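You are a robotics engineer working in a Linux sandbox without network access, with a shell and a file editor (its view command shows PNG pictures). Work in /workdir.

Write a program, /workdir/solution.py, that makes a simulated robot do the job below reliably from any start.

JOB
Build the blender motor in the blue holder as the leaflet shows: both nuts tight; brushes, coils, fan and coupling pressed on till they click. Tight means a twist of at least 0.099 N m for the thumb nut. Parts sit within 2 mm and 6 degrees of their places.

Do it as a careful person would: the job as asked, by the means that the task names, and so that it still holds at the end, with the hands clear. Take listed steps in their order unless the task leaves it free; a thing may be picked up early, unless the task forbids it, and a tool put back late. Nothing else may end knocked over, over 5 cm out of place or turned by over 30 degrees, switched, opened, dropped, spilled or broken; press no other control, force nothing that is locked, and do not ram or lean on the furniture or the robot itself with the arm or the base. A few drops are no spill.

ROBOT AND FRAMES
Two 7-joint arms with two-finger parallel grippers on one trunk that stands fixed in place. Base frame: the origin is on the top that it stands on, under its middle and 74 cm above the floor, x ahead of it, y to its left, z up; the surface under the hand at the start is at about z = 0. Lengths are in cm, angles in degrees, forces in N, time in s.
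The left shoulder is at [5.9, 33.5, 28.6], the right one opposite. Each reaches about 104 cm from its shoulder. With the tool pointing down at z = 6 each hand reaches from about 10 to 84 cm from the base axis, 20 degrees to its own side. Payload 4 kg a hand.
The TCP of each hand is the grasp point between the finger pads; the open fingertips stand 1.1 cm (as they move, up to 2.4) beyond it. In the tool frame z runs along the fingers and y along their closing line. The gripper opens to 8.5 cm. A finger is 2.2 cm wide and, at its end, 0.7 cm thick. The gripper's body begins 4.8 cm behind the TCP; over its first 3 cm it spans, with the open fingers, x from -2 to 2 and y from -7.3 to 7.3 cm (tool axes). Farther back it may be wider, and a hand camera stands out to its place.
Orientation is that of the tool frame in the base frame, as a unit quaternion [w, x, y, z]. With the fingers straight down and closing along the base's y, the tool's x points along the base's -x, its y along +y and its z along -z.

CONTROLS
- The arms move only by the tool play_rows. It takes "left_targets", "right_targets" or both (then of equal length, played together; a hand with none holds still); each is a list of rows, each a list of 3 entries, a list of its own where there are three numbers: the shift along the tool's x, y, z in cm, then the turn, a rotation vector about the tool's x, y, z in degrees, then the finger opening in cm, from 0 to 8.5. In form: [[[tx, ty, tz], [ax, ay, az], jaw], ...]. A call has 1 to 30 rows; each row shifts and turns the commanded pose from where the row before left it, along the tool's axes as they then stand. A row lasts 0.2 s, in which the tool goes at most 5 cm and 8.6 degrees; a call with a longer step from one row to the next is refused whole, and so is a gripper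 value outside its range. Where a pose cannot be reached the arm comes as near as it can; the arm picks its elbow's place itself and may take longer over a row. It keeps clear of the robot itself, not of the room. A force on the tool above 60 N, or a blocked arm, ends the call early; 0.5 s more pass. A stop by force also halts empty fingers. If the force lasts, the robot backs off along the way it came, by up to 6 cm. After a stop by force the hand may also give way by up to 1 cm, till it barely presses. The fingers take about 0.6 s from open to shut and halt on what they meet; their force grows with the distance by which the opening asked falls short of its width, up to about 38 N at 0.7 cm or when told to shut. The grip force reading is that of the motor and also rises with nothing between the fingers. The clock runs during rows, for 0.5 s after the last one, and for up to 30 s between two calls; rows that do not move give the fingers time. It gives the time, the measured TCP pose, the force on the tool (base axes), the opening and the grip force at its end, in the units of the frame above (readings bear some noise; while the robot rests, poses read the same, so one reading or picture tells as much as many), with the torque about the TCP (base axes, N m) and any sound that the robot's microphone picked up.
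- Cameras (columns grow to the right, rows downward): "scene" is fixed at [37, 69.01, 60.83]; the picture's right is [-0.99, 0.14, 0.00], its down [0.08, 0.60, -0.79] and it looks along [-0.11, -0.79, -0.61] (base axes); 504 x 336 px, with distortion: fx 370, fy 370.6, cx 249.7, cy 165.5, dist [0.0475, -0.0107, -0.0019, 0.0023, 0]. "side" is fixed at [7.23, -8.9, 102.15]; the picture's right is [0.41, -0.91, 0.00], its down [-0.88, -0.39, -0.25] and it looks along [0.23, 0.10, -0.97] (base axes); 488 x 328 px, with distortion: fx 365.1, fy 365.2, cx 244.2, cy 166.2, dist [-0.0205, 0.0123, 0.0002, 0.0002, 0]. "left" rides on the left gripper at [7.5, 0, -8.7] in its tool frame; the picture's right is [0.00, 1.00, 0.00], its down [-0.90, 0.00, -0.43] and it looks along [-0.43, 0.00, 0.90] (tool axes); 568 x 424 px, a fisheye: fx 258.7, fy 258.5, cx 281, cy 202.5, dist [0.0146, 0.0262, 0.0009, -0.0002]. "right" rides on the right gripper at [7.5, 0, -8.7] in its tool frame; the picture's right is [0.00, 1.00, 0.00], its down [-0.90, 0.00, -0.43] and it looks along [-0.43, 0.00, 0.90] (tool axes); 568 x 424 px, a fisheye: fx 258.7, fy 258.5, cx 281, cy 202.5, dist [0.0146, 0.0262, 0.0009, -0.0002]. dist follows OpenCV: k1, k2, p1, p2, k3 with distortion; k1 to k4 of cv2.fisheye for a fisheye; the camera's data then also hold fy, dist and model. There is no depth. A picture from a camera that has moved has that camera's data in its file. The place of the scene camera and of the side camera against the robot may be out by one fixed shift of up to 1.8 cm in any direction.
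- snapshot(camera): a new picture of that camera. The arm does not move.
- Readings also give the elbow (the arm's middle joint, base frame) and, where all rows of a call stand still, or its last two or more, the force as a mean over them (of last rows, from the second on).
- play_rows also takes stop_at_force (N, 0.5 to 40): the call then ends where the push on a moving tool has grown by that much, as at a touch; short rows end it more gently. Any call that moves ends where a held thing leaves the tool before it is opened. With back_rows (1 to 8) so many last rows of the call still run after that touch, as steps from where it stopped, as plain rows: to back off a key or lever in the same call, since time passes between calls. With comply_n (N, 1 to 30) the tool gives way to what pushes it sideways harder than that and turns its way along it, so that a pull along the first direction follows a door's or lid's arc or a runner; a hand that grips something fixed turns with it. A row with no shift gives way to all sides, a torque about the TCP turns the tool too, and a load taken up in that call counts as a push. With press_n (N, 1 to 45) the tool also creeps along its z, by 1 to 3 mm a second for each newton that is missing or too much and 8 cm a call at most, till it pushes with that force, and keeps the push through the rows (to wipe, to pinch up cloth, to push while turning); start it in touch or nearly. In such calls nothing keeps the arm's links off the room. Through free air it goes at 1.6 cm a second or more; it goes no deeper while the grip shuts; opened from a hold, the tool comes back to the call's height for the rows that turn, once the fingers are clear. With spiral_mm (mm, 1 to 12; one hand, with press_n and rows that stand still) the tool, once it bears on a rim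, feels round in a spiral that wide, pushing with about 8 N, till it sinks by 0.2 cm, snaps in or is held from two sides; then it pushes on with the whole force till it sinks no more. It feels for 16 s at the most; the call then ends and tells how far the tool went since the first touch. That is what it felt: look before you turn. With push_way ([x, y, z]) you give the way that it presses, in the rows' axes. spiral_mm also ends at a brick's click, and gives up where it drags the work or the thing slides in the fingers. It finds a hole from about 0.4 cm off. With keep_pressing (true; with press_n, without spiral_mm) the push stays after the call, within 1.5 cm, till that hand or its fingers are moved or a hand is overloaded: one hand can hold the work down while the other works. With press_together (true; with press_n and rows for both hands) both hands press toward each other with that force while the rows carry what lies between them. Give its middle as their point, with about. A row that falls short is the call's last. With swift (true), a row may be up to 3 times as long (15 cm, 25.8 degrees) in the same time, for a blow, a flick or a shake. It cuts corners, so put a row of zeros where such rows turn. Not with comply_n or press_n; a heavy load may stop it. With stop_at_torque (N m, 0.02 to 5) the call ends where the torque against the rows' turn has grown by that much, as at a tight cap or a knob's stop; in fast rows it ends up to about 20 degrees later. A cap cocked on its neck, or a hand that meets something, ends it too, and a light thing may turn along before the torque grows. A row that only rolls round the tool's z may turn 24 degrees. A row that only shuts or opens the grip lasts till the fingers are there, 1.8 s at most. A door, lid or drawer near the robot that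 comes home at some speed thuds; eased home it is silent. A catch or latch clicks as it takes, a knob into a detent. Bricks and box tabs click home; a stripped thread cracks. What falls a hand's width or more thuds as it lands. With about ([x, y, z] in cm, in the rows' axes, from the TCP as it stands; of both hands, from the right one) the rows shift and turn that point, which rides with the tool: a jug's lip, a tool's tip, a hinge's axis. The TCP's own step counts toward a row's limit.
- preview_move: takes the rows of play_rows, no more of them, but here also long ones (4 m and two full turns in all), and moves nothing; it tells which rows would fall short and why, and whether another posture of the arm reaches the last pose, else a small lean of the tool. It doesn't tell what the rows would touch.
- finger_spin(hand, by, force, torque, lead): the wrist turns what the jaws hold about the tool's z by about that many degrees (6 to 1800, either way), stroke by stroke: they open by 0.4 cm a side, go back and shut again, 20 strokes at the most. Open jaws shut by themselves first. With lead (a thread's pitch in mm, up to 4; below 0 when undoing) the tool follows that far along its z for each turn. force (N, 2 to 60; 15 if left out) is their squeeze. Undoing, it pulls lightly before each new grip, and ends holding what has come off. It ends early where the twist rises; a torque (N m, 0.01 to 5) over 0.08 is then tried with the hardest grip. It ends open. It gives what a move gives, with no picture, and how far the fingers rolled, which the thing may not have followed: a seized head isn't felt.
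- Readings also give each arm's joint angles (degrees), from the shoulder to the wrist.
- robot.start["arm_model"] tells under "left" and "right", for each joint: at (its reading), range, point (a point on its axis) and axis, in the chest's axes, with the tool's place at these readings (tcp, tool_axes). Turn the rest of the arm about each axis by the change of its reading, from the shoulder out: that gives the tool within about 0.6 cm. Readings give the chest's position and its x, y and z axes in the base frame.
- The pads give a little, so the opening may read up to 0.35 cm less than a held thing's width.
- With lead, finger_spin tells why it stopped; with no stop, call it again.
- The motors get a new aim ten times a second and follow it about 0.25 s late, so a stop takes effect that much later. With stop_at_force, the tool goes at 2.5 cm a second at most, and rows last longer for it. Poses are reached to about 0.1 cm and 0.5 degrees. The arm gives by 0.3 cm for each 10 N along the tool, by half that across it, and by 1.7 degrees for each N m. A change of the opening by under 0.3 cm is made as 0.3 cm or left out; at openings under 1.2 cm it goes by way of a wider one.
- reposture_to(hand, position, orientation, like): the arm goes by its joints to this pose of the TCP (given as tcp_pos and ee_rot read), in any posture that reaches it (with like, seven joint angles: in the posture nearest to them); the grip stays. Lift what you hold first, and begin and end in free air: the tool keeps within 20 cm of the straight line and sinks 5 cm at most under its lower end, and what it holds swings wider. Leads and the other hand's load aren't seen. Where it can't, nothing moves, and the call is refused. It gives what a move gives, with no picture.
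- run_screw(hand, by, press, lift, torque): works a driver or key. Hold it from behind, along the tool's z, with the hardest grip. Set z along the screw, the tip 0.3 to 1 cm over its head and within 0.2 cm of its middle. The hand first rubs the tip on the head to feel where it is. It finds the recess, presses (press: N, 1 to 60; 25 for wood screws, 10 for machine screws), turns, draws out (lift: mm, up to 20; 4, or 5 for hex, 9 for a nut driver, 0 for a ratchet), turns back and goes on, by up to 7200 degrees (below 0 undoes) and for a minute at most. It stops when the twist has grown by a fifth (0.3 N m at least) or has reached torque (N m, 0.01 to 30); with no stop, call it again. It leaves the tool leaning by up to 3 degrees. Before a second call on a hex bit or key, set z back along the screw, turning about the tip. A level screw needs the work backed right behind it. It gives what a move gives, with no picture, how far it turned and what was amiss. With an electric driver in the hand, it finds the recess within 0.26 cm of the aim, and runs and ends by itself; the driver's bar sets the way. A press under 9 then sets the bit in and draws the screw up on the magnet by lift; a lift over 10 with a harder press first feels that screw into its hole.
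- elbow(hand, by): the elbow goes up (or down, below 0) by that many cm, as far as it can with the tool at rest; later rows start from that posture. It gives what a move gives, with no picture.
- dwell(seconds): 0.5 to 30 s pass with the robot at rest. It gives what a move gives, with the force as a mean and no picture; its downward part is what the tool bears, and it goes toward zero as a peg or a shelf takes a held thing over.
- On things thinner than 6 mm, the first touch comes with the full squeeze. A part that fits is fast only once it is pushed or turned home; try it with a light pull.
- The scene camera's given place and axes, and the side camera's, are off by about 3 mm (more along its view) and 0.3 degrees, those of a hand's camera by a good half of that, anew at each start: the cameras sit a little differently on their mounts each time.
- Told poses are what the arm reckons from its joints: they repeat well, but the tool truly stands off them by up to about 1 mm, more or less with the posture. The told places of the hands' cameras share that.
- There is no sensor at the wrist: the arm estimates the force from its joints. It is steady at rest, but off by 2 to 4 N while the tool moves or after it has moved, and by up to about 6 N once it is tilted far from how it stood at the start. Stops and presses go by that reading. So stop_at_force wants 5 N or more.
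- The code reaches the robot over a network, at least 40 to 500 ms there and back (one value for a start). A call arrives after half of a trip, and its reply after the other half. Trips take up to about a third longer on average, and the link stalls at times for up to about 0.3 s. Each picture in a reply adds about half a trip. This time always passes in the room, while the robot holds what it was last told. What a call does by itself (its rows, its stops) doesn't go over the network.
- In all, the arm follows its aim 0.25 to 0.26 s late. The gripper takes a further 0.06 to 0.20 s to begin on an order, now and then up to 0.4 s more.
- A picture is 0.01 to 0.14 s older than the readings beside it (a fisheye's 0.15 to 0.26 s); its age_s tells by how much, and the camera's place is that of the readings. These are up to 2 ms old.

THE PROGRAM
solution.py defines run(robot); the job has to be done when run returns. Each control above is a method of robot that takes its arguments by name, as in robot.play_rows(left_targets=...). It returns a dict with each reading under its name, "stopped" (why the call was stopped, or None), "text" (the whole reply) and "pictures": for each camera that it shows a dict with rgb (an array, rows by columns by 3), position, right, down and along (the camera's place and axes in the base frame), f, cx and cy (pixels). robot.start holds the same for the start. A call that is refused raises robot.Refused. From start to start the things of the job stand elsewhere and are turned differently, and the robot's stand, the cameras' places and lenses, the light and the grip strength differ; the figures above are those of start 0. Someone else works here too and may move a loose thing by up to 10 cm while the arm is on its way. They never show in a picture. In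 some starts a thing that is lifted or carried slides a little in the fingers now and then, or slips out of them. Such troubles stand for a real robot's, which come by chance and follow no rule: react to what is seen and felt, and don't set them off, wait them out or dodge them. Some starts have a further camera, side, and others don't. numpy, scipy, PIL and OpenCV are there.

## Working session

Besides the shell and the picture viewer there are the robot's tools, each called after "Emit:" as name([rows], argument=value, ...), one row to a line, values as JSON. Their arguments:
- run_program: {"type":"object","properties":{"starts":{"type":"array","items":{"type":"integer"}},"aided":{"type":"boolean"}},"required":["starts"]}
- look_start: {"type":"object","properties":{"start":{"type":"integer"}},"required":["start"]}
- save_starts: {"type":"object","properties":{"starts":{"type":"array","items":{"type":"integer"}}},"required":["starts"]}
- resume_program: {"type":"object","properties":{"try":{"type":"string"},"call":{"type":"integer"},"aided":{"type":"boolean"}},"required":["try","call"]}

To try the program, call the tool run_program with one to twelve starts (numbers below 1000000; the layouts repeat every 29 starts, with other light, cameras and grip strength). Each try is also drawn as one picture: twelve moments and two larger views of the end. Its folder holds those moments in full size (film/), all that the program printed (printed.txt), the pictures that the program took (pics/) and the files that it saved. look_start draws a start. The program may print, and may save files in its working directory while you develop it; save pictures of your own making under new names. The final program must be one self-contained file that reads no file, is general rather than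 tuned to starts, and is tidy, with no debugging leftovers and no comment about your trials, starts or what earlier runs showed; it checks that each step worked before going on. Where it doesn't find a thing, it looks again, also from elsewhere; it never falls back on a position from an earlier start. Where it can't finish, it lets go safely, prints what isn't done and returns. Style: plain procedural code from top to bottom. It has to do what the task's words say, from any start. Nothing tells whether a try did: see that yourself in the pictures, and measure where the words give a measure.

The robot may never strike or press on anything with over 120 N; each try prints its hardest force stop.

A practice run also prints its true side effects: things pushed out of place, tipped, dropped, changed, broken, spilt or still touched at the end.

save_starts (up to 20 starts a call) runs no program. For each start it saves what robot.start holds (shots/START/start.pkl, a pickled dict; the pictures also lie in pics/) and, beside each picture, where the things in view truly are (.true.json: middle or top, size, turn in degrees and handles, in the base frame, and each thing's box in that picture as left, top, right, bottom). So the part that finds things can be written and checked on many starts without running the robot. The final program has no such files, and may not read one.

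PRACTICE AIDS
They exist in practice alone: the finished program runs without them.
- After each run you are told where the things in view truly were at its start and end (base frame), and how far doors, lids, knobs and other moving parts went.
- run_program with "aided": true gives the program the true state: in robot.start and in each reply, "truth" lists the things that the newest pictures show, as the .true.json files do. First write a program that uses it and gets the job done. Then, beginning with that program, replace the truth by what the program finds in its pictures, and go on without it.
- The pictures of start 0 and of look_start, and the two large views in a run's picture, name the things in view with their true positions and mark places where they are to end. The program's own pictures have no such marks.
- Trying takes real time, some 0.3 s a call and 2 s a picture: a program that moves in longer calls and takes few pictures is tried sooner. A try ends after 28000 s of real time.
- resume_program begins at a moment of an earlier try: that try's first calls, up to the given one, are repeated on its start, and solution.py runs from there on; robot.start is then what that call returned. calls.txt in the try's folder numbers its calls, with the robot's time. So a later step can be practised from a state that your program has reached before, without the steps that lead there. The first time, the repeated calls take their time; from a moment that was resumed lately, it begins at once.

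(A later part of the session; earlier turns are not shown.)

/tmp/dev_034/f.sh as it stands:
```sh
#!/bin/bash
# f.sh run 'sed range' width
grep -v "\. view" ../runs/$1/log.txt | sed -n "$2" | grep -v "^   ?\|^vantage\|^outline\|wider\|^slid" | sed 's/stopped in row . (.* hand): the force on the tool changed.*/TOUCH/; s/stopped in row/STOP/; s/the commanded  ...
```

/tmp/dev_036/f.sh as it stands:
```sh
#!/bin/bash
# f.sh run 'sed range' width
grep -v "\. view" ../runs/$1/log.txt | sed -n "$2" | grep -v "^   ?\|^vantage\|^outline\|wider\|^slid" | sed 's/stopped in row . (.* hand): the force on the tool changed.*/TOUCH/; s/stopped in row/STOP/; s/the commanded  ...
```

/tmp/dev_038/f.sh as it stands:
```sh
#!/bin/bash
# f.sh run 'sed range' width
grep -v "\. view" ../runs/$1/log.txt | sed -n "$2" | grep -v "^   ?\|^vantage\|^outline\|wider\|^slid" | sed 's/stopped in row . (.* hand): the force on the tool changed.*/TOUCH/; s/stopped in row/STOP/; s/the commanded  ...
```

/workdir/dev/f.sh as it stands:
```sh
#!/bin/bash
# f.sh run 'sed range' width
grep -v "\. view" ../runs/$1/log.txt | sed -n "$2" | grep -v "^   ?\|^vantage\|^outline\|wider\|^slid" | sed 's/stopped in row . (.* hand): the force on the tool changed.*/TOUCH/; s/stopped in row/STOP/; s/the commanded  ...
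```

```bash
cd /workdir/dev; ./f.sh 039_start345 '1648,1985p' 170 | grep -v "reposture\|^ *fit\|colours\|^grip" | head -220
```

```text
1183 play r 2 [17.54 -5.14 12.49] F [-1. -1. -2.] w 1.21 35.8 
1184 play r 2 {'saf': 6} [17.61 -4.93 12.46] F [-1. -1. -1.] w 1.21 35.9 
1185 play r 3 {'saf': 5} [17.58 -4.89 11.82] F [-1. -1. 0.] w 1.21 35.4 TOUCH
truth choke coil off [-0.11 -0.01 0.14] tilt 1 yaw 120.0 z [9.0, 11.1] | host [0.12 2.1 1.8] tilt 0 [7.1, 9.4]
left [0.13 0.19 0.25] mouth 1.0 0.18 0.1
1186 play r 2 [17.69 -4.92 12.48] F [-0. 0. -1.] w 1.21 36.3 
1187 play r 2 {'saf': 6} [17.37 -5.16 12.52] F [0. 0. -1.] w 1.21 35.9 
1188 play r 3 {'saf': 5} [17.23 -5.23 11.81] F [0. 0. 1.] w 1.21 35.6 TOUCH
truth choke coil off [-0.06 0.03 0.15] tilt 1 yaw 120.0 z [9.0, 11.1] | host [-0.18 2.4 1.8] tilt 0 [7.1, 9.4]
left [-0.22 -0.15 0.24] mouth 1.0 -0.18 -0.1
1189 play r 2 [17.26 -5.12 12.53] F [-0. 0. -2.] w 1.21 36.4 
1190 play r 2 {'saf': 6} [17.31 -4.94 12.49] F [-1. -1. -1.] w 1.21 36.0 
1191 play r 3 {'saf': 5} [17.25 -5.05 11.79] F [0. -1. 1.] w 1.21 35.6 TOUCH
truth choke coil off [-0.08 0.05 0.17] tilt 1 yaw 120.0 z [9.0, 11.1] | host [0.02 2.4 1.8] tilt 0 [7.1, 9.4]
left [-0.2 0.03 0.22] mouth 1.0 -0.18 0.1
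1192 play r 2 [17.28 -4.93 12.5] F [0. -2. -3.] w 1.21 35.7 
1193 play r 2 {'saf': 6} [17.64 -5.16 12.48] F [0. -1. -2.] w 1.21 35.5 
1194 play r 3 {'saf': 5} [17.61 -5.15 11.8] F [1. -1. 1.] w 1.21 35.8 TOUCH
truth choke coil off [-0.04 -0.05 0.16] tilt 1 yaw 120.0 z [9.0, 11.1] | host [-0.19 2. 1.8] tilt 0 [7.1, 9.4]
left [0.16 -0.07 0.23] mouth 1.0 0.18 -0.1
1195 play r 2 [17.63 -5.13 12.5] F [0. -1. -2.] w 1.21 35.8 
1196 play r 2 {'saf': 6} [17.49 -4.9 12.46] F [1. -1. -1.] w 1.21 36.0 
1197 play r 3 {'saf': 5} [17.46 -4.92 11.69] F [-0. -0. -1.] w 1.21 36.2 TOUCH
truth choke coil off [-0.09 0.02 0.17] tilt 1 yaw 120.0 z [8.9, 11.0] | host [0.12 2.2 1.7] tilt 0 [7.1, 9.4]
left [0.01 0.16 0.12] mouth 1.0 0 0.2
1198 play r 6 {'press_n': 12, } [17.47 -4.92 11.4] F [-2. -3. 12.] w 1.21 35.9 
truth choke coil off [-0.1 0.02 0.16] tilt 1 yaw 120.0 z [8.6, 10.7] | host [0.12 2.1 1.4] tilt 0 [7.1, 9.4]
1199 play r 6 {'press_n': 18, } [17.45 -4.89 11.36] F [-2. -4. 18.] w 1.21 36.1 
truth choke coil off [-0.09 -0.01 0.2] tilt 1 yaw 120.0 z [8.6, 10.6] | host [0.12 2.1 1.4] tilt 1 [7.0, 9.4]
1200 play r 6 {'press_n': 24, } [17.47 -4.85 11.33] F [-2. -5. 23.] w 1.21 35.2 
truth choke coil off [-0.1 -0.04 0.23] tilt 1 yaw 120.0 z [8.5, 10.6] | host [0.12 2.1 1.4] tilt 1 [7.0, 9.4]
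1201 play r 6 {'press_n': 30, } [17.46 -4.88 11.33] F [-2. -4. 29.] w 1.21 36.4 heard: snap
truth choke coil off [-0.08 -0.02 0.23] tilt 1 yaw 120.0 z [8.5, 10.6] | host [0.12 2.1 1.4] tilt 1 [7.0, 9.4]
1202 play r 6 {'press_n': 4, } [17.5 -4.89 11.43] F [-1. -1. 4.] w 1.21 35.9 heard: pop
pressed [0.05 0.2 -0.09] 1
truth choke coil off [-0.13 -0.02 0.23] tilt 1 yaw 120.0 z [8.6, 10.7] | host [0.12 2.1 1.5] tilt 0 [7.1, 9.4]
1203 play r 2 [17.51 -4.91 11.31] F [-1. -0. 0.] w 2.03 0.1 
1204 play r 4 [17.49 -4.82 15.31] F [1. -1. -1.] w 2.03 0.0 
truth choke coil off [-0.08 0.18 0.15] tilt 0 yaw 121.0 z [8.6, 10.7] | host [0.12 2.1 1.5] tilt 0 [7.1, 9.4]
=== step coil 3 call 1204
=== step coil 0 call 1204
plan coil ('left', [12.1 , 1.2 , 0.53, 0.9]), 'to', [48., 37., -0.]), [0., 0., 1.]))
1205 play l 2 [17.86 77.25 49.5] F [2. -0. 0.] w 2.03 0.0 
1206 play r 3 [17.46 -4.84 19.81] F [0. -0. -1.] w 2.03 0.1 
1207 repo r 0 [42.41 -12.14 30.18] F [-0. -0. -1.] w 2.03 0.0 [9 20 -31 86 12 79 43] 
1208 repo r 0 [51.82 -33.01 49.46] F [1. 2. -0.] w 2.03 0.1 [7 15 12 56 -4 100 3] 
1209 repo r 0 [42.17 -60.9 49.44] F [0. -0. 0.] w 2.03 0.0 [-34 15 7 55 -2 100 2] 
1210 repo r 0 [17.83 -77.25 49.51] F [1. -0. -0.] w 2.03 0.2 [-74 15 2 55 -1 100 1] 
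1211 repo l 0 [42.28 60.86 49.51] F [1. 1. -0.] w 2.03 0.1 [-37 15 0 55 0 100 0] 
1212 repo l 0 [51.82 32.95 49.44] F [2. 0. 0.] w 2.03 0.0 [0 15 -1 55 1 100 0] 
1213 repo l 0 [47.88 41.16 7.83] F [1. 2. 1.] w 2.03 0.1 [-33 44 -6 98 -26 57 -43] 
1214 play l 2 [47.87 40.44 6.6] F [1. 2. 1.] w 2.03 0.1 
1215 play l 3 [51.88 40.39 6.56] F [1. 2. 0.] w 2.03 0.0 
1217 play l 3 [47.95 40.42 6.58] F [1. 2. 1.] w 2.03 0.0 
1219 play l 2 [47.87 39.65 5.27] F [2. 2. 0.] w 2.03 0.0 
1220 play l 3 {'saf': 7} [47.87 38.09 2.67] F [1. 2. -0.] w 2.03 0.1 
1222 play l 2 [47.89 38.11 2.69] F [1. 2. 0.] w 1.17 35.3 
1223 play l 3 [47.91 38.13 4.15] F [1. 1. -1.] w 1.17 35.7 
1224 play l 3 [47.93 38.13 9.01] F [2. 1. 1.] w 1.17 35.8 
1225 repo l 0 [47.83 38.01 8.34] F [0. 1. 0.] w 1.17 35.7 [-35 46 -9 98 -29 60 2] 
1226 repo l 0 [47.79 38.11 8.18] F [0. 2. 1.] w 1.17 36.0 [-40 51 -12 94 -30 65 50] 
1227 repo l 0 [47.87 38.36 8.45] F [1. 2. 0.] w 1.17 35.8 [-44 56 -16 90 -30 71 96] 
1228 repo l 0 [47.99 39.08 9.] F [1. 3. -0.] w 1.17 35.8 [-49 60 -19 87 -31 75 143] 
1229 play l 2 [47.98 39.09 6.17] F [1. 1. 1.] w 1.17 35.5 
1230 play l 3 [48.01 39.1 3.47] F [-1. 4. 1.] w 1.17 36.1 
1231 play l 3 [44.01 39.11 3.56] F [1. 3. 1.] w 1.17 35.9 
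1233 play l 3 [47.97 39.12 3.48] F [1. 3. 1.] w 1.17 35.6 
1235 play l 2 {'saf': 6} [47.97 39.1 2.61] F [0. 3. -0.] w 1.17 35.8 
1236 play l 2 {'saf': 5} [47.97 39.09 2.23] F [0. 3. 1.] w 1.17 35.7 
truth choke coil off [0.03 -0.01 0.04] tilt 1 yaw 80.0 z [0.0, 2.1]
left [-0.02 0.01 -0.] mouth 0.4 0 0
truth choke coil off [0.03 -0.01 0.04] tilt 1 yaw 80.0 z [0.0, 2.1]
1237 play l 2 [47.96 39.08 2.22] F [0. 3. 2.] w 2.03 0.1 
1238 play l 4 [47.96 42.58 4.2] F [0. 2. 0.] w 2.03 0.1 
1239 play l 3 [43.96 42.49 4.21] F [2. 2. -0.] w 2.03 0.1 
1241 play l 3 [48. 42.46 4.22] F [0. 3. 1.] w 2.03 0.1 
truth choke coil off [0.02 -0.03 -0.02] tilt 0 yaw 80.0 z [0.0, 2.1]
=== step coil 1 call 1242
plan coil ('left', [1.56, 1.2 , 0.82, 0.9]), 'to', [22., -5., 9.]), [-0., -0., 1.]))
1243 play l 2 [47.98 42.5 4.24] F [0. 3. 1.] w 2.03 0.0 
1244 play l 4 [47.98 42.52 14.04] F [2. 3. -0.] w 2.03 0.1 
1245 repo l 0 [46.74 39.1 10.33] F [0. 2. 0.] w 2.03 0.0 [-34 47 -9 90 -22 72 93] 
1246 repo l 0 [46.72 38.25 10.61] F [1. 0. -2.] w 2.03 0.1 [-16 37 0 97 -14 60 44] 
1247 repo l 0 [48.44 37.13 14.06] F [2. 1. -1.] w 2.03 0.0 [1 27 10 105 -6 48 -3] 
1248 play l 3 [48.39 37.15 8.97] F [1. 1. 0.] w 2.03 0.0 
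1249 play l 2 [48.39 37.17 7.5] F [2. 0. 0.] w 2.03 0.1 
1250 play l 3 [49.44 33.21 7.53] F [3. 1. -0.] w 2.03 0.1 
1252 play l 3 [48.41 37.2 7.5] F [1. -0. 1.] w 2.03 0.1 
1254 play l 2 [48.35 37.17 6.01] F [2. 1. -0.] w 2.03 0.1 
1255 play l 3 {'saf': 7} [48.36 37.2 2.99] F [2. 1. 0.] w 2.03 0.0 
1257 play l 2 [48.37 37.2 3.01] F [2. 1. 0.] w 1.21 36.5 
1258 play l 3 [48.35 37.16 4.53] F [2. 0. -1.] w 1.21 35.9 
1259 play l 3 [48.32 37.15 9.03] F [2. 0. -1.] w 1.21 36.0 
1260 repo l 0 [41.89 11.34 12.86] F [1. 2. 0.] w 1.21 35.8 [30 28 -1 106 -2 46 -37] 
1261 repo l 0 [22.6 -5.02 17.06] F [2. 1. -1.] w 1.21 35.6 [59 24 -10 104 5 53 -71] 
1262 play l 3 [22.68 -5.02 13.45] F [2. 1. 0.] w 1.21 36.3 
1263 play l 3 [22.66 -9.04 13.44] F [1. 0. -0.] w 1.21 36.2 
1265 play l 3 [22.62 -5.07 13.41] F [2. -0. 1.] w 1.21 35.5 
1267 play l 2 {'saf': 6} [22.56 -4.97 12.52] F [2. 0. 1.] w 1.21 35.4 
1268 play l 3 {'saf': 5} [22.55 -5.03 11.63] F [-0. 1. -1.] w 1.21 36.0 
truth choke coil off [0.02 -0.07 0.06] tilt 0 yaw 66.0 z [8.6, 10.7] | host [-0.1 -2.1 1.5] tilt 0 [7.1, 9.4]
left [-0.06 -0.02 0.04] mouth 1.0 0 0
1269 play l 6 {'press_n': 12, } [22.66 -5.05 11.49] F [-1. 1. 12.] w 1.21 35.6 heard: snap
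truth choke coil off [0.11 -0.05 -0.] tilt 1 yaw 66.0 z [8.5, 10.6] | host [-0.1 -2.2 1.2] tilt 1 [7.1, 9.5]
1270 play l 6 {'press_n': 4, } [22.62 -5.04 11.47] F [0. -0. 3.] w 1.21 35.3 
pressed [0.02 -0.04 -0.07] 1
truth choke coil off [0.04 -0.06 0.02] tilt 1 yaw 66.0 z [8.5, 10.6] | host [-0.1 -2.2 1.3] tilt 0 [7.1, 9.4]
1271 play l 2 [22.62 -5.01 11.32] F [1. 1. 1.] w 2.03 0.1 
1272 play l 4 [22.62 -4.99 15.31] F [1. 0. -0.] w 2.03 0.1 
truth choke coil off [-0.04 -0.09 -0.06] tilt 0 yaw 66.0 z [8.5, 10.6] | host [-0.1 -2.1 1.3] tilt 0 [7.1, 9.4]
=== step coil 2 call 1272
=== step fan 0 call 1272
plan fan ('right', [3.02, 4.4 , 0.74, 0.9]), 'to', [20., -5., 11.]), [-0., 0., 1.]))
1273 play r 2 [17.86 -77.24 49.5] F [1. -0. -0.] w 5.34 0.0 
1274 play l 3 [22.64 -5.04 19.88] F [2. 1. -1.] w 2.03 0.1 
1275 repo l 0 [45.49 7.32 34.25] F [2. 0. -1.] w 2.03 0.1 [26 19 -10 78 4 79 -36] 
1276 repo l 0 [51.77 33.05 49.59] F [1. -0. 1.] w 2.03 0.2 [-6 16 -10 54 3 100 -2] 
1277 repo l 0 [42.31 61.1 49.53] F [2. -0. 0.] w 2.03 0.1 [-41 16 -5 54 1 100 0] 
1278 repo l 0 [17.86 77.26 49.51] F [2. 0. 1.] w 2.03 0.2 [-74 15 2 55 -1 100 1] 
1279 repo r 0 [42.29 -60.92 49.53] F [-1. -1. 0.] w 5.34 0.1 [-37 15 1 55 0 100 0] 
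1280 repo r 0 [51.79 -32.99 49.49] F [-1. 0. 0.] w 5.34 0.1 [0 15 -1 55 0 100 0] 
1281 repo r 0 [54.58 -5.58 29.97] F [1. -1. -1.] w 5.34 0.2 [28 32 -4 65 4 79 -4] 
1282 repo r 0 [34.62 16.66 8.67] F [0. -1. -0.] w 5.34 0.1 [56 48 -8 75 7 57 -8] 
1283 play r 2 [34.66 16.69 7.15] F [1. -1. -1.] w 5.34 0.1 
1284 play r 3 [37.91 14.4 7.2] F [-0. -0. -2.] w 5.34 0.0 
1286 play r 3 [34.62 16.66 7.21] F [1. -1. -1.] w 5.34 0.1 
1288 play r 2 [34.52 16.67 5.72] F [0. 0. -1.] w 5.34 0.0 
1289 play r 3 {'saf': 7} [34.52 16.63 2.66] F [0. -0. -1.] w 5.34 0.1 
1291 play r 2 [34.54 16.65 2.7] F [0. -1. -1.] w 4.25 36.0 
1292 play r 3 [34.55 16.71 4.18] F [0. -2. -2.] w 4.25 36.3 
1293 play r 3 [34.53 16.67 9.] F [-1. -1. -1.] w 4.25 35.5 
1294 repo r 0 [26.41 6.72 14.5] F [-1. 0. -2.] w 4.25 35.8 [34 36 -38 98 16 55 -6] 
1295 repo r 0 [19.99 -5.07 17.61] F [-0. 0. -2.] w 4.25 35.6 [13 24 -65 120 27 53 -3] 
1296 play r 2 [19.99 -5.03 16.48] F [-1. 0. -0.] w 4.25 35.4 
1297 play r 3 [23.97 -5.09 16.49] F [-1. -0. -1.] w 4.25 34.9 
1299 play r 3 [19.93 -5.07 16.52] F [2. -2. -1.] w 4.25 36.0 
1301 play r 2 {'saf': 6} [20. -5.02 15.61] F [0. -2. 0.] w 4.25 34.9 
1302 play r 6 {'saf': 5} [20.02 -4.99 15.08] F [-1. -1. 1.] w 4.25 35.5 TOUCH
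left [0.04 0.04 1.7] mouth 2.4 0 0
1303 play r 2 [19.97 -5.09 15.64] F [0. -1. -1.] w 4.25 35.9 
1304 play r 2 [19.95 -5.07 16.53] F [-1. -1. -1.] w 4.25 35.5 
1305 play r 3 [23.94 -5.11 16.44] F [1. -0. -0.] w 4.25 35.8 
1307 play r 3 [19.99 -5.06 16.54] F [2. -1. 0.] w 4.25 36.5 
1309 play r 2 {'saf': 6} [19.91 -5.07 15.6] F [1. -2. 0.] w 4.25 35.6 
1310 play r 6 {'saf': 5} [19.94 -5.04 15.11] F [1. -0. 1.] w 4.25 35.8 TOUCH
left [-0.07 -0.03 1.73] mouth 2.4 0 0
1311 play r 2 [20.02 -4.98 15.59] F [0. -0. -1.] w 4.25 35.2 
1312 play r 2 {'saf': 6} [20.06 -5.12 15.58] F [1. 1. -1.] w 4.25 35.3 
1313 play r 6 {'saf': 5} [20.04 -5.16 13.37] F [1. -0. -1.] w 4.25 35.4 
left [0.02 -0.17 -0.01] mouth 2.4 0.11 0
1314 play r 6 {'press_n': 12, } [20.1 -4.99 13.28] F [0. -2. 13.] w 4.25 35.8 
1315 play r 6 {'press_n': 18, } [20.04 -5. 13.18] F [1. -2. 18.] w 4.25 35.9 heard: snap
1316 play r 6 {'press_n': 4, } [20.06 -5. 13.19] F [1. -0. 4.] w 4.25 35.6 
pressed [0.05 0. 0.01] 1
1317 play r 2 [20.06 -5. 13.19] F [1. -1. -1.] w 5.26 0.0 
1318 play r 4 [20.01 -5.12 17.02] F [-0. -0. -1.] w 5.26 0.1 
=== step fan 1 call 1318
=== step coupling 0 call 1318
plan coupling ('right', [4.05, 2. , 0.75, 0.9]), 'to', [20., -5., 12.]), [-0., 0., 1.]))
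1319 play r 2 [20.01 -5.11 17.02] F [-0. -0. -1.] w 2.89 0.0 
1320 play r 2 [20. -5.06 19.89] F [-0. 1. -2.] w 2.89 0.1 
1321 repo r 0 [29.01 -14.91 16.02] F [-0. -0. -1.] w 2.89 0.1 [21 19 -24 118 10 55 -9] 
1322 repo r 0 [34.1 -26.22 16.59] F [0. 1. -2.] w 2.89 0.0 [28 16 16 119 -2 55 -21] 
1323 repo r 0 [36.65 -38.33 20.01] F [-0. 0. -2.] w 2.89 0.1 [38 12 57 121 -12 54 -33] 
1324 play r 4 [36.57 -38.32 8.97] F [-0. -0. -1.] w 2.89 0.0 
1325 play r 2 [36.55 -38.28 7.46] F [-1. -1. 1.] w 2.89 0.1 
1326 play r 3 [33.24 -40.4 7.47] F [1. -1. -2.] w 2.89 0.1 
1328 play r 3 [36.62 -38.28 7.41] F [-2. -1. -0.] w 2.89 0.1 
1330 play r 2 [36.51 -38.18 5.91] F [0. 0. -0.] w 2.89 0.0 
1331 play r 3 {'saf': 7} [36.54 -38.15 2.96] F [1. -0. 0.] w 2.89 0.0 
1333 play r 2 [36.55 -38.15 2.96] F [1. -0. 0.] w 1.95 36.0 
1334 play r 3 [36.52 -38.15 4.44] F [-0. -1. -0.] w 1.95 36.0 
1335 play r 5 [36.56 -38.15 20.04] F [0. -0. -2.] w 1.95 35.7 
1336 repo r 0 [33.11 -26.6 16.88] F [0. -1. 0.] w 1.95 35.8 [27 14 13 120 0 55 -23] 
DROP coupling [32.88 -26.76 15.26]
1337 play r 9 [33.11 -26.61 16.88] F [0. -1. 0.] w 0.0 29.0 heard: thud
forget coupling [32.88 -26.77 15.26]
1338 play r 2 [33.11 -26.61 16.88] F [0. -1. 0.] w 2.89 0.1 
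TROUBLE the coupling slipped out
=== step coupling 1 call 1338
1339 play l 2 [17.84 77.26 49.5] F [3. -0. 1.] w 8.5 0.0 
1340 repo r 0 [47.18 -28.11 31.82] F [-1. 0. -1.] w 2.89 0.1 [17 14 12 88 -2 77 -10] 
1341 repo r 0 [51.84 -33.02 49.53] F [-1. 1. -2.] w 2.89 0.0 [8 15 14 55 -4 100 3] 
1342 repo r 0 [42.18 -60.9 49.53] F [1. 2. -2.] w 2.89 0.1 [-33 15 8 55 -3 100 2] 
1343 repo r 0 [17.81 -77.25 49.55] F [1. 0. -0.] w 2.89 0.1 [-74 15 2 55 -1 100 1] 
1344 repo l 0 [42.34 60.87 49.5] F [2. 1. 2.] w 8.5 0.1 [-37 15 1 55 0 100 0] 
1345 repo l 0 [51.76 32.98 49.45] F [3. 2. 0.] w 8.5 0.0 [-1 15 -2 55 1 100 0] 
1346 repo l 0 [57.32 3.72 37.24] F [2. 2. 1.] w 8.5 0.0 [28 38 -4 41 3 96 14] 
1347 repo l 0 [40.43 -25.34 19.92] F [2. 0. 0.] w 8.5 0.0 [58 60 -7 28 6 92 29] 
1348 play l 5 [40.47 -25.25 7.54] F [2. 1. 1.] w 8.5 0.1 
1350 play l 2 [40.47 -25.26 7.58] F [2. 1. 1.] w 8.5 0.0 
1351 repo l 0 [32.95 -17.1 9.09] F [1. 1. 0.] w 8.5 0.0 [58 47 -7 77 6 57 24] 
1353 play l 2 [32.97 -17.11 9.06] F [1. 1. 0.] w 8.5 0.0 
1354 repo l 0 [25.43 -25.36 7.6] F [2. 1. -1.] w 8.5 0.0 [69 54 -6 65 6 62 15] 
inspect [32.88 -26.77 1.4] ('coupling', [32.72, -26.86, 1.32]), [-0., 0., 1.]), [0.79, 0.72, 1.02]))
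plan coupling ('left', [2.59, 2. , 0.75, 0.9]), 'to', [20., -5., 12.]), [0., -0., 1.]))
1356 play l 2 [25.44 -25.35 7.58] F [1. 0. -0.] w 2.89 0.1 
1357 repo l 0 [32.73 -26.84 8.88] F [1. 1. 1.] w 2.89 0.1 [64 59 -6 51 5 70 -2] 
1358 play l 2 [32.76 -26.91 7.43] F [1. 0. 0.] w 2.89 0.0 
1359 play l 3 [29.09 -28.45 7.37] F [2. 0. 1.] w 2.89 0.1 
1361 play l 3 [32.74 -26.88 7.46] F [1. 1. -0.] w 2.89 0.1 
1363 play l 2 [32.67 -26.84 5.94] F [2. 1. 1.] w 2.89 0.1 
1364 play l 3 {'saf': 7} [32.73 -26.81 2.89] F [2. 0. 2.] w 2.89 0.1 
1366 play l 2 [32.74 -26.83 2.93] F [2. -0. 2.] w 1.95 36.1 
1367 play l 2 [32.72 -26.82 4.43] F [2. 1. 1.] w 1.95 36.0 
1368 play l 3 [32.72 -26.84 9.07] F [3. 1. 0.] w 1.95 36.4 
1369 repo l 0 [27.12 -17.33 14.73] F [2. 1. 1.] w 1.95 35.4 [54 42 -20 78 11 63 1] 
1370 repo l 0 [19.99 -4.96 17.85] F [1. 0. 1.] w 1.95 35.4 [46 25 -33 105 16 54 4] 
1371 play l 2 [20.02 -4.91 16.73] F [0. 2. 1.] w 1.95 36.2 
1372 play l 3 [15.98 -4.96 16.77] F [3. 1. 1.] w 1.95 35.8 
1374 play l 3 [20.08 -4.93 16.76] F [1. 0. 0.] w 1.95 35.9 
1376 play l 2 {'saf': 6} [19.99 -4.98 15.84] F [1. 0. 1.] w 1.95 35.9 
1377 play l 3 {'saf': 5} [20.01 -5.05 15.23] F [1. 2. 2.] w 1.95 36.0 TOUCH
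1378 play l 6 {'press_n': 12, } [20.02 -5.08 15.11] F [-0. 4. 12.] w 1.95 36.2 
1379 play l 6 {'press_n': 18, } [20.04 -5.07 14.91] F [1. 4. 19.] w 1.95 35.7 
1380 play l 6 {'press_n': 4, } [20.03 -5.04 14.92] F [2. 2. 4.] w 1.95 35.1 
left [0.02 -0.07 -0.06] mouth 1.4 0 0
1381 play l 6 {'press_n': 12, } [20.04 -5.08 14.92] F [1. 4. 11.] w 1.95 36.0 
1382 play l 6 {'press_n': 18, } [20.02 -5.08 14.88] F [1. 3. 17.] w 1.95 35.9 
1383 play l 6 {'press_n': 24, } [20.02 -5.13 14.42] F [-0. 4. 23.] w 1.95 35.5 heard: snap
```

```bash
cd /workdir/runs; grep -h -o "heard: .*" */log.txt | sed 's/[0-9]//g' | sort | uniq -c | sort -rn | head -30; grep -l "heard:.*pop" */log.txt; grep "heard:.*pop" */log.txt | cut -c1-220 | head -30; grep -c . 038_start290/calls.txt; head -c 600 038_start290/calls.txt; grep -l "pop" */calls.txt | head
```

```text
    304 heard: snap
     49 heard: thud
     24 heard: snap, snap
      4 heard: snap | hardest press of base, trunk or arm so far:  N
      3 heard: thud | stopped (left hand): the held thing left the tool; the commanded pose is now the measured one
      2 heard: snap | stops so far: , the hardest at  N
      2 heard: pop
      1 heard: thud, thud, thud
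      1 heard: thud, thud
      1 heard: thud | stopped in row  (left hand): the held thing left the tool; the commanded pose is now the measured one
      1 heard: thud | stopped (right hand): the held thing left the tool; the commanded pose is now the measured one
      1 heard: snap, snap | hardest press of base, trunk or arm so far:  N
      1 heard: snap | stops so far: 
025_start1/log.txt
039_start345/log.txt
025_start1/log.txt:   . 721 t1256 play l 6 {'press_n': 15, 'push_way': [0.01, -0.0, 1.0]} [50.12  3.16  9.56] F [-3.  2. 15.] w 1.2 42.6   heard: pop
039_start345/log.txt:   . 1202 t2524 play r 6 {'press_n': 4, 'push_way': [0.0, 0.0, 1.0]} [17.5  -4.89 11.43] F [-1. -1.  4.] w 1.21 35.9   heard: pop
1356
1 1.3 s play_rows
2 3.2 s play_rows
3 4.5 s play_rows
4 8.1 s reposture_to
5 11.7 s reposture_to
6 15.2 s reposture_to
7 18.1 s reposture_to
8 21.0 s reposture_to
9 24.3 s reposture_to
10 27.6 s reposture_to
11 30.8 s reposture_to
12 34.1 s reposture_to
13 37.4 s reposture_to
14 37.8 s snapshot
15 40.5 s reposture_to
16 42.8 s reposture_to
17 43.2 s snapshot
18 46.3 s reposture_to
19 48.9 s reposture_to
20 49.3 s snapshot
21 52.0 s reposture_to
22 52.4 s snapshot
23 53.9 s play_rows
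24 56.6 s reposture_to
25 59.2 s reposture_to
26 61.8 s reposture_to
27 64.5 s reposture_to
28 67.2 s reposture_
```

```bash
cd /workdir/dev; cat m7_grasp.py; cat d_log.py
```

```text
# ---------------------------------------------------------------- choosing a grip
# A grip is the frame between two faces of a part, with y along the closing line; the width there; and half the faces' size.

def across(width, breadth, bottom, top, yaw=0):
    return turn(Z, yaw) @ shift(z=(bottom + top) / 2), width, breadth, (top - bottom) / 2


def end_to_end(length, radius, x=0.0):
    return shift(x, 0, length / 2) @ turn(X, 90), length, radius, radius


# A part's first grip is the one to fit it with.
GRIPS = {
    'bearing': [across(2.1, 0, 0, 0.75), end_to_end(0.75, 0.7)],
    'long spacer': [across(1.14, 0, 0, 2.0), end_to_end(2.0, 0.4)],
    'short spacer': [across(1.12, 0, 0, 1.0), end_to_end(1.0, 0.4)],
    'stator': [across(4.7, 1.0, 1.4, 3.4), across(5.6, 0, 1.4, 3.4, 90)],
    'rotor': [across(0.8, 0, 7.9, 9.85), across(2.86, 0, 2.4, 5.1)],
    'plate': [across(5.63, 0, 0, 0.4, 9), across(5.63, 0, 0, 0.4, 99)],      # on two of its rim's facets
    'brush': [across(1.2, 0.7, 0.5, 1.58, 90), across(1.68, 0.4, 0.7, 1.5), end_to_end(1.58, 0.25)],
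    'bridge': [across(5.6, 0.7, 1.4, 1.9), across(5.76, 0, 0.4, 1.9, 90), end_to_end(1.9, 0.5, STUD)],
    'nut': [across(1.32, 0, 0.3, 1.4), end_to_end(1.4, 0.3)],
    'coil': [across(1.2, 0, 0.5, 2.08), end_to_end(2.08, 0.18)],
    'fan': [across(4.4, 0, 0, 1.0)],
    'coupling': [across(2.0, 0, 0, 1.05), end_to_end(1.83, 0.6)],
}
# The sides from which the fingers may come, as turns round the closing line.
TILTS = sorted({wrap(90 * quarter + sign * tilt) for quarter, sign, tilt in product(range(4), (1, -1), (0, 12, 22, 30, 38, 45))})
OFFSETS = (0, -0.2, 0.2, -0.45, 0.45, -0.75, 0.75)      # of the fingers from the middle of the faces
PLAY = 0.9          # by how much the fingers stand wider than a part that they go round
DROPS = (0, 0.35, 0.7)      # how high over the mat a part is let go where the fingertips would touch first
BACK_OFF = 6.0      # how far from a part the hand begins its approach


def twins(kind):
    """The turns that leave a part looking the same."""
    return np.array([turn(Z, yaw) for yaw in range(0, 360, 180 if kind in TWO_FOLD else 30 if kind == 'fan' else 15)])


@lru_cache(None)
def holds(kind, number, tilt, offset):
    """The tool's poses in the part's frame, from a deep bite to a shallow one, each with the share of the faces it covers."""
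    centre, width, breadth, height = GRIPS[kind][number]
    sideways, up = np.meshgrid(np.linspace(-breadth, breadth, 5), np.linspace(-height, height, 15))
    points = apply(inverse(turn(Y, tilt) @ DOWN), np.column_stack([sideways.ravel(), 0 * up.ravel(), up.ravel()]))[:, [0, 2, 1]]
    options = []
    for bite in np.arange(min(points[:, 1].max(), 1.2) + 0.36, -0.8, -0.12):
        pad = np.array(box(1.1, 1.75, -1, 1, DARK, offset, bite - 1.75, radius=0.5))
        covered = np.clip(-prism_depths(pad, points) / 0.25, 0, 1).mean()
        hold = centre @ turn(Y, tilt) @ DOWN @ shift(offset, 0, bite - fingertips(width))
        if covered > 0.25 and gap_to(hand_at(hold, width + 0.3), SHAPES[kind]['skin']).min() > 0:
            options.append((hold, covered))
    return options


def approach(pose):
    return [pose @ shift(z=-BACK_OFF), pose]


def hand_fits(pose, widths, things):
    """Whether the fingers can get to this pose at the wider opening, and close there to the narrower one."""
    checks = ((0, widths[0]), (0, widths[1] + 0.2), (1, widths[1] + 0.2), (2.5, widths[1]), (BACK_OFF, widths[1]))
    return all(clearance(hand_at(pose @ shift(z=-back), width), things, 0.11) > 0.1 for back, width in checks)


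def reachable(places, hold, most_lean):
    """Of a part's places, those where the tool, at this hold, points down and closes most nearly level; and how far it leans."""
    slopes = (places @ hold)[:, 2, :3]
    leans = np.degrees(np.arccos(np.clip(-slopes[:, 2], -1, 1)))
    usable = (leans < most_lean) & (np.abs(slopes[:, 1]) < 0.6)
    usable &= np.abs(slopes[:, 1]) < np.abs(slopes[usable, 1]).min(initial=1) + 0.1
    return places[usable], leans[usable].min(initial=np.inf)


def failures(hand, pose):
    """How often something has gone wrong when the hand made for about this pose."""
    return sum(hand == who and distance(pose, where) < 3 and np.linalg.norm(rotation_between(pose, where)) < 20
               for who, where in world['failed'])


def best_stance(hand, places, options, widths, things, bound):
    """Of the places of a part, the cheapest for the hand to hold it at: its cost, the place and the deepest hold that fits."""
    stances = [best_posture(hand, approach(place @ options[0][0])) for place in places]
    best = bound, None, None
    for index in np.argsort([strain for strain, _ in stances]):
        (strain, joints), place = stances[index], places[index]
        strain += 4 * failures(hand, place @ options[0][0])
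        if (strain + 4 * (1 - options[0][1]) < best[0] and min(arm_clearance(hand, angles) for angles in joints) > 1
                and hand_fits(place @ options[-1][0], widths, things)):
            depth = next(depth for depth, (hold, _) in enumerate(options) if hand_fits(place @ hold, widths, things))
            best = min(best, (strain + 4 * (1 - options[depth][1]), place, depth), key=lambda stance: stance[0])
    return best


def plan_move(part, goals, numbers, most_lean=61, spare=PLAY, skews=(0,)):
    """The best way to take the part from where it lies to one of the goals with one of the grips, or None.

    A skew is a turn that the closing fingers give to the part.
    """
    kind, things, centre, ways = part['kind'], standing(part), frame(middle(part)), []
    poses = np.concatenate([centre @ turn(Z, skew) @ inverse(centre) @ part['pose'] @ twins(kind) for skew in skews])
    if kind in EITHER_WAY_UP and part['pose'][2, 2] < 0.5:
        poses = np.concatenate([poses, poses @ frame(part['shape']['middle']) @ turn(X, 180) @ frame(-part['shape']['middle'])])
    for number, tilt in product(numbers, TILTS) if len(goals) else ():
        direction, width = GRIPS[kind][number][0] @ turn(Y, tilt) @ DOWN, GRIPS[kind][number][1]
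        starts, first_lean = reachable(poses, direction, 61)
        ends, last_lean = reachable(np.array(goals), direction, most_lean)
        for offset in OFFSETS if len(starts) and len(ends) else ():
            options = [(hold, covered) for hold, covered in holds(kind, number, tilt, offset)
                       if min(lowest(hand_at(places[0] @ hold, width)) for places in (starts, ends)) > 0.1]
            if options:
                ways.append((number + (first_lean + last_lean) / 12 + abs(offset), starts, ends, options, (width, width + spare)))
    best, plan = 30.0, None
    for (cost, starts, ends, options, widths), hand in product(sorted(ways, key=lambda way: way[0]), HANDS):
        least = 4 * (1 - options[0][1])
        if cost + 2 * least < best:
            first, start, depth = best_stance(hand, starts, options, widths, things, best - cost - least)
            if start is not None:
                second, goal, shallower = best_stance(hand, ends, options[depth:], widths, things, best - cost - first)
                if goal is not None:
                    best = cost + first + second
                    plan = {'cost': best, 'hand': hand, 'twin': inverse(part['pose']) @ start, 'goal': goal,
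                            'hold': options[depth + shallower][0], 'widths': widths}
                    plan['dbg'] = (best, widths[0], options[depth + shallower][1], spare)  #dbg
    log('plan', kind, plan and (plan['hand'], np.array(plan['dbg']), 'to', plan['goal'][:3, 3].round(0), plan['goal'][2, :3].round(1)))  #dbg
    return plan


def easy_to_turn(part, place, things):
    """Whether a part that lies at this place can be reached with the tool leaning halfway toward its top."""
    toward_top = heading(place[:3, 2] if abs(place[2, 2]) < 0.5 else place[:3, 0])
    pose = frame(apply(place, part['shape']['middle'])) @ turn(Z, toward_top) @ turn(Y, 52) @ DOWN @ shift(z=-3.8)
    stances = [(hand, *best_posture(hand, approach(pose))) for hand in HANDS]
    return (any(strain < 2 and arm_clearance(hand, joints[0]) > 3 for hand, strain, joints in stances)
            and all(clearance(hand_at(there, 3), things) > 0.4 for there in approach(pose)))


def room_round(spots, things):
    """How far spots are from the things; the bulky ones want a wider berth."""
    return np.min([gap_to(thing, spots) - 4 * (thing['kind'] in BULKY) for thing in things], 0)


def free_places(part, attitude):
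    """Poses in an attitude on the bare mat, with much room round them and near both the part and the holder."""
    spots, things = bench_grid(3, 1).reshape(-1, 3), standing(part)
    spots = spots[(np.abs(spots[:, :2] - [45, 0]) < [27, 40]).all(1)]
    room = room_round(spots, things)
    detour = sum(np.linalg.norm(spots - middle(thing), axis=1) for thing in (part, world['holder']))
    costs, places = np.where(room > part['shape']['reach'] + 2, 0.15 * detour - np.minimum(room, 8), np.inf), []
    resting = laid_down(part['kind'], attitude)
    while len(places) < 36 and costs.min() < np.inf:
        spot = spots[costs.argmin()]
        turned = [shift(*spot[:2]) @ turn(Z, yaw) @ resting for yaw in range(0, 360, 30)]
        places += [place for place in turned if attitude[2, 2] > 0.2 or easy_to_turn(part, place, things)]
        costs[np.linalg.norm(spots - spot, axis=1) < 10] = np.inf
    return places


def upright_places(part):
    """Where a part can be stood upright: the rotor in its stand, the others on the mat."""
    if part['kind'] == 'rotor':
        return list(world['stand']['pose'] @ shift(*CONTENTS['stand'][0][1:]) @ twins('rotor'))
    return free_places(part, np.eye(4))


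def plan_regrip(part):
    """A move after which the part is easier to fit: stood upright, else turned toward that, else taken to where there is room."""
    kind, up = part['kind'], part['pose'][2, :3]

    def best_plan(places, drops=DROPS, **options):
        plans = [(plan_move(part, [shift(z=drop) @ place for place in places], range(len(GRIPS[kind])), **options), drop)
                 for drop in drops]
        return min([(plan['cost'] + 5 * drop, drop, plan) for plan, drop in plans if plan], default=[None])[-1]

    plan = best_plan(upright_places(part), DROPS[:1] if kind in ('brush', 'coil', 'rotor', 'nut', 'long spacer') else DROPS)
    # The bridge and the fan cannot be laid on their sides: they are leant far enough to tip over the right way.
    for lean in (55, 65, 75) if kind in ('bridge', 'fan') else (90,):
        if plan is None and angle(up, Z) > lean + 15:
            axis = X if kind == 'bridge' else Y
            plan = best_plan(free_places(part, turn(axis, lean)) + free_places(part, turn(axis, -lean)))
    if plan is None:
        attitudes = [attitude @ turn(Z, yaw) for attitude in ATTITUDES[kind] for yaw in (0, 180)]
        places = free_places(part, max(attitudes, key=lambda attitude: attitude[2, :3] @ up))
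        plan = best_plan(places) or best_plan(places, DROPS[1:2], spare=0.4, skews=(0, 8, -8, 16, -16))
    return plan


def ways_out(part):
    """The free, level ways along which a part can be dragged, first those that lead to most room and toward the holder."""
    things, ways = standing(part), []
    for yaw in range(0, 360, 30):
        steps = np.arange(0.5, 2.5 * part['shape']['reach'], 0.5)[:, None] * turn(Z, yaw)[:3, 0]
        room = [clearance({**part, 'pose': frame(step + 0.25 * Z) @ part['pose']}, things, 0.1) for step in [0 * Z, *steps]]
        ways += [step for index, step in enumerate(steps) if index > 1 and min(room[:index + 2]) > room[0] - 0.1]
    radii = part['shape']['reach'] + np.arange(0, 2.1, 0.5)
    round_it = np.array([radius * turn(Z, yaw)[:3, 0] for radius, yaw in product(radii, range(0, 360, 15))])
    centre = np.append(middle(part)[:2], lowest(part) + 0.7)
    return sorted(ways, key=lambda way: 50 * np.mean(room_round(centre + way + round_it, things) < 0.3)
                  + 0.3 * np.linalg.norm(centre + way - middle(world['holder'])))


def plan_drag(part, ways):
    """A hand, its pose with the closed fingertips just over a part, and the first of the ways that it can go; or None."""
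    skin, things = apply(part['pose'], part['shape']['skin']), standing(part)
    top = np.append(middle(part)[:2], skin[np.linalg.norm((skin - middle(part))[:, :2], axis=1) < 1.4, 2].max())
    poses = [frame(top + 0.3 * Z) @ turn(Z, yaw) @ turn(Y, lean) @ DOWN @ shift(z=-fingertips(0) - lean / 100)
             for yaw, lean in product(range(0, 360, 30), (0, 20, -20, 40, -40))]
    for way in ways[:8]:
        options = [(hand, pose, *best_posture(hand, approach(pose) + [frame(way) @ pose]))
                   for hand, pose in product(HANDS, poses)]
        options.sort(key=lambda option: option[2] + 0.1 * angle(option[1][:3, 2], -Z) + 4 * failures(*option[:2]))
        for hand, pose, strain, joints in options:
            if (strain < np.inf and min(arm_clearance(hand, angles) for angles in joints) > 1
                    and all(hand_fits(frame(share * way - 0.3 * Z) @ pose, (0, 0), things) for share in (0, 0.5, 1))):
                log('plan drag', part['kind'], hand, way, pose[:3, 2], pose[:3, 0])  #dbg
                return hand, pose, way
    return None


import pickle, time, builtins
np.set_printoptions(precision=2, suppress=True, linewidth=200)
LOG = open('log.txt', 'w')
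VIEWS = []
def log(*a): builtins.print(*[round(float(x), 3) if isinstance(x, (float, np.floating)) else x for x in a], file=LOG, flush=True)
CALLS = [0]
def log_act(control, arguments, reply):
    CALLS[0] += 1
    LAST_TRUTH[0] = reply.get('truth', [])
    hand = arguments.get('hand') or ('left' if 'left_targets' in arguments else 'right')
    extra = {k: (np.round(v, 2).tolist() if isinstance(v, (list, float)) else v) for k, v in arguments.items() if not k.endswith('_targets') and k not in ('hand', 'position', 'orientation', 'like')}
    rows = arguments.get(hand + '_targets', [])
    notes = [l for l in reply['text'].split('\n') if l and 'joints allow' not in l and not l.startswith('stops so far') and not any(l.startswith(k) for k in ('clock', 'left_', 'right_', 'chest'))]
    log('   .', CALLS[0], 't%.0f' % reply['clock'], control[:4], hand[0], len(rows), extra or '', np.array(reply[hand + '_tcp_pos']), 'F', np.round(reply[hand + '_ft_force'], 0), 'w', reply[hand + '_gripper_width'], reply[hand + '_finger_force'],
        np.round(reply[hand + '_joint angles']).astype(int) if control == 'reposture_to' else '', reply['stopped'] or '', ' | '.join(notes))
def log_view(hand, view):
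    CALLS[0] += 1
    view['id'] = len(VIEWS)
    VIEWS.append(view['id'])
    v = {k: view[k] for k in ('pose', 'focal', 'centre', 'dist', 'tool', 'id')}
    v['rgb'] = (view['image'] * 255).round().astype(np.uint8); v['opening'] = opening(hand); v['side'] = hand
    v['things'] = [(t['kind'], t['pose']) for t in world['things']]
    with open('views.pkl', 'ab') as f: pickle.dump(v, f)
    log('   . view', view['id'], hand)
def things_from_truth(T):
    names = {'wound stator': 'stator', 'wound rotor': 'rotor', 'brush plate': 'plate', 'bridge bracket': 'bridge', 'shaft bearing': 'bearing', 'long spacer': 'long spacer', 'short spacer': 'short spacer', 'thumb nut': 'nut', 'carbon brush': 'brush', 'choke coil': 'coil'}
    out = []
    for t in T:
        k = names[t['name']]
        pose = frame(t['centre']) @ turn(Z, t['yaw']) @ turn(Y, t['tilt']) @ frame(-SHAPES[k]['middle'])
        if t['tilt'] == 0: pose[2, 3] = t['foot_top_z'][0]
        out.append(new_thing(k, pose))
    return out


def save(kind, place):
    d = {k: v for k, v in world.items() if k not in ('robot', 'reading')}
    shapes = [(t, t.pop('shape')) for t in world['things'] + world['lost']]
    pickle.dump((d, kind, place, len(VIEWS)), open('world%d.pkl' % CALLS[0], 'wb'))
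    for t, shape in shapes: t['shape'] = shape


def restore(robot, fn):
    d, kind, place, _ = pickle.load(open(fn, 'rb'))
    world.update(d, robot=robot, reading=robot.start)
    for t in world['things'] + world['lost']: t['shape'] = SHAPES[t['kind']]
    CALLS[0] = int(fn.split('world')[-1][:-4])
    return kind, place


def log_inspect(kinds, spot, views):
    with open('inspect.pkl', 'ab') as f: pickle.dump((kinds, spot, [v['id'] for v in views], [(t['kind'], t['pose']) for t in standing()]), f)


def true_of(part, T):
    T = [t for t in T if part['kind'].split()[-1] in t['name']]
    return min(T, key=lambda t: np.linalg.norm(t['centre'] - middle(part))) if T else None


def log_truth(part):
    t = true_of(part, LAST_TRUTH[0])
    u = [u for u in LAST_TRUTH[0] if u['name'] == {'brush': 'brush plate', 'coil': 'bridge bracket'}.get(part['kind'], 'wound stator') and t and np.linalg.norm(np.subtract(u['centre'], t['centre'])[:2]) < 4]
    if t: log('truth', t['name'], 'off', t['centre'] - middle(part), 'tilt', t['tilt'], 'yaw', t['yaw'], 'z', t['foot_top_z'], *(('| host', np.subtract(t['centre'], u[0]['centre']) @ world['holder']['pose'][:3, :3], 'tilt', u[0]['tilt'], u[0]['foot_top_z']) if u else ()))


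def log_grip(hand, view, pose, quality):
    part, axes = world['held'][hand], view['tool'][:3, :3]
    old = view['tool'] @ part['in hand']; m = part['shape']['middle']
    wide, q = fit(part['shape'], old, [view], [0.25, 0.03, 0.25, 0.3, 4, 0.3], standing(), 12, axes)
    t = true_of(part, LAST_TRUTH[0])
    log('grip', part['kind'], view['id'], 'moved', (apply(pose, m) - apply(old, m)) @ axes, 'q', quality, '| wide', (apply(wide, m) - apply(old, m)) @ axes, (old[:3, :3] @ rotation_between(old, wide)) @ axes, 'q', q,
        *(('| true', (t['centre'] - apply(old, m)) @ axes, t['tilt']) if t else ()))


LAST_TRUTH = [[]]


def log_seat(part, views, place):
    name = {'brush': 'plate', 'coil': 'bridge'}.get(part['kind'])
    for seat in [t for t in world['things'] if t['kind'] == name and 'place' in t and place[2, 3] > 5]:
        H = world['holder']['pose']
        pose, q = fit(seat['shape'], seat['pose'], views, [0.08, 0.08, 0.01, 3 if name == 'plate' else 0.2, 0.2, 1], standing(seat), 6, H[:3, :3])
        spot = apply(inverse(seat['pose']) @ H, place[:3, 3] + 0.5 * Z)
        t = true_of(seat, LAST_TRUTH[0])
        log('seat', name, (apply(pose, spot) - apply(seat['pose'], spot)) @ H[:3, :3], (seat['pose'][:3, :3] @ rotation_between(seat['pose'], pose)) @ H[:3, :3], 'q', q, *(('true', (t['centre'] - middle(seat)) @ H[:3, :3], t['tilt']) if t else ()), 'tool x', views[-1]['tool'][:3, 0] @ H[:3, :3])
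```

```bash
cd /workdir/dev; grep -n "=== step coil\|DROP\|TROUBLE\|pressed" ../runs/039_start321/log.txt | cut -c1-120 | tail -32; for r in ../runs/037_* ../runs/039_*; do echo -n "$(basename $r): "; awk '/=== step coil/{c=1} /=== step fan/{c=0} c&&/^left/&&/mouth 1/{n++} c&&/^pressed/{printf "%d ", n; n=0} END{print ""}' $r/log.txt; done
```

```text
1168:TROUBLE the bridge slipped out
1375:TROUBLE the bearing is not where it was
1844:=== step coil 0 call 1168
1889:=== step coil 1 call 1202
1970:pressed [ 0.11  0.12 -0.07] 1
1975:=== step coil 2 call 1258
1976:=== step coil 0 call 1258
2024:=== step coil 1 call 1289
2065:=== step coil 2 call 1319
2089:DROP coil [49.92  2.85 15.06]
2093:TROUBLE the coil slipped out
2094:=== step coil 3 call 1341
2178:=== step coil 4 call 1388
2230:=== step coil 5 call 1426
2371:TROUBLE the coil did not go in
2372:=== step coil 6 call 1516
2539:TROUBLE the coil did not go in
2540:=== step coil 7 call 1623
2701:TROUBLE the coil did not go in
2702:=== step coil 8 call 1724
2862:TROUBLE the coil did not go in
2863:=== step coil 9 call 1824
3024:TROUBLE the coil did not go in
3025:=== step coil 10 call 1925
3075:TROUBLE the fingers did not get hold of the coil
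3076:=== step coil 11 call 1957
3148:=== step coil 12 call 1999
3191:=== step coil 13 call 2031
3231:pressed [ 0.04 -0.06 -0.03] 1
3236:=== step coil 14 call 2062
3280:pressed [0.06 0.03 0.03] 1
3322:pressed [-0.04 -0.01  0.04] 1
037_start228: 8 1 
037_start230: 3 3 
037_start254: 18 1 
037_start255: 1 1 
037_start265: 2 3 
037_start266: 2 1 
037_start267: 1 1 
037_start268: 1 16 
037_start269: 1 1 
037_start272: 6 18 
037_start284: 1 1 
037_start288: 2 18 
039_start319: 2 1 
039_start321: 6 86 
039_start323: 1 
039_start324: 
039_start327: 2 
039_start329: 3 1 
039_start332: 1 1 
039_start337: 1 2 
039_start339: 
039_start343: 10 2 
039_start345: 16 1 
039_start347: 1 1 
```

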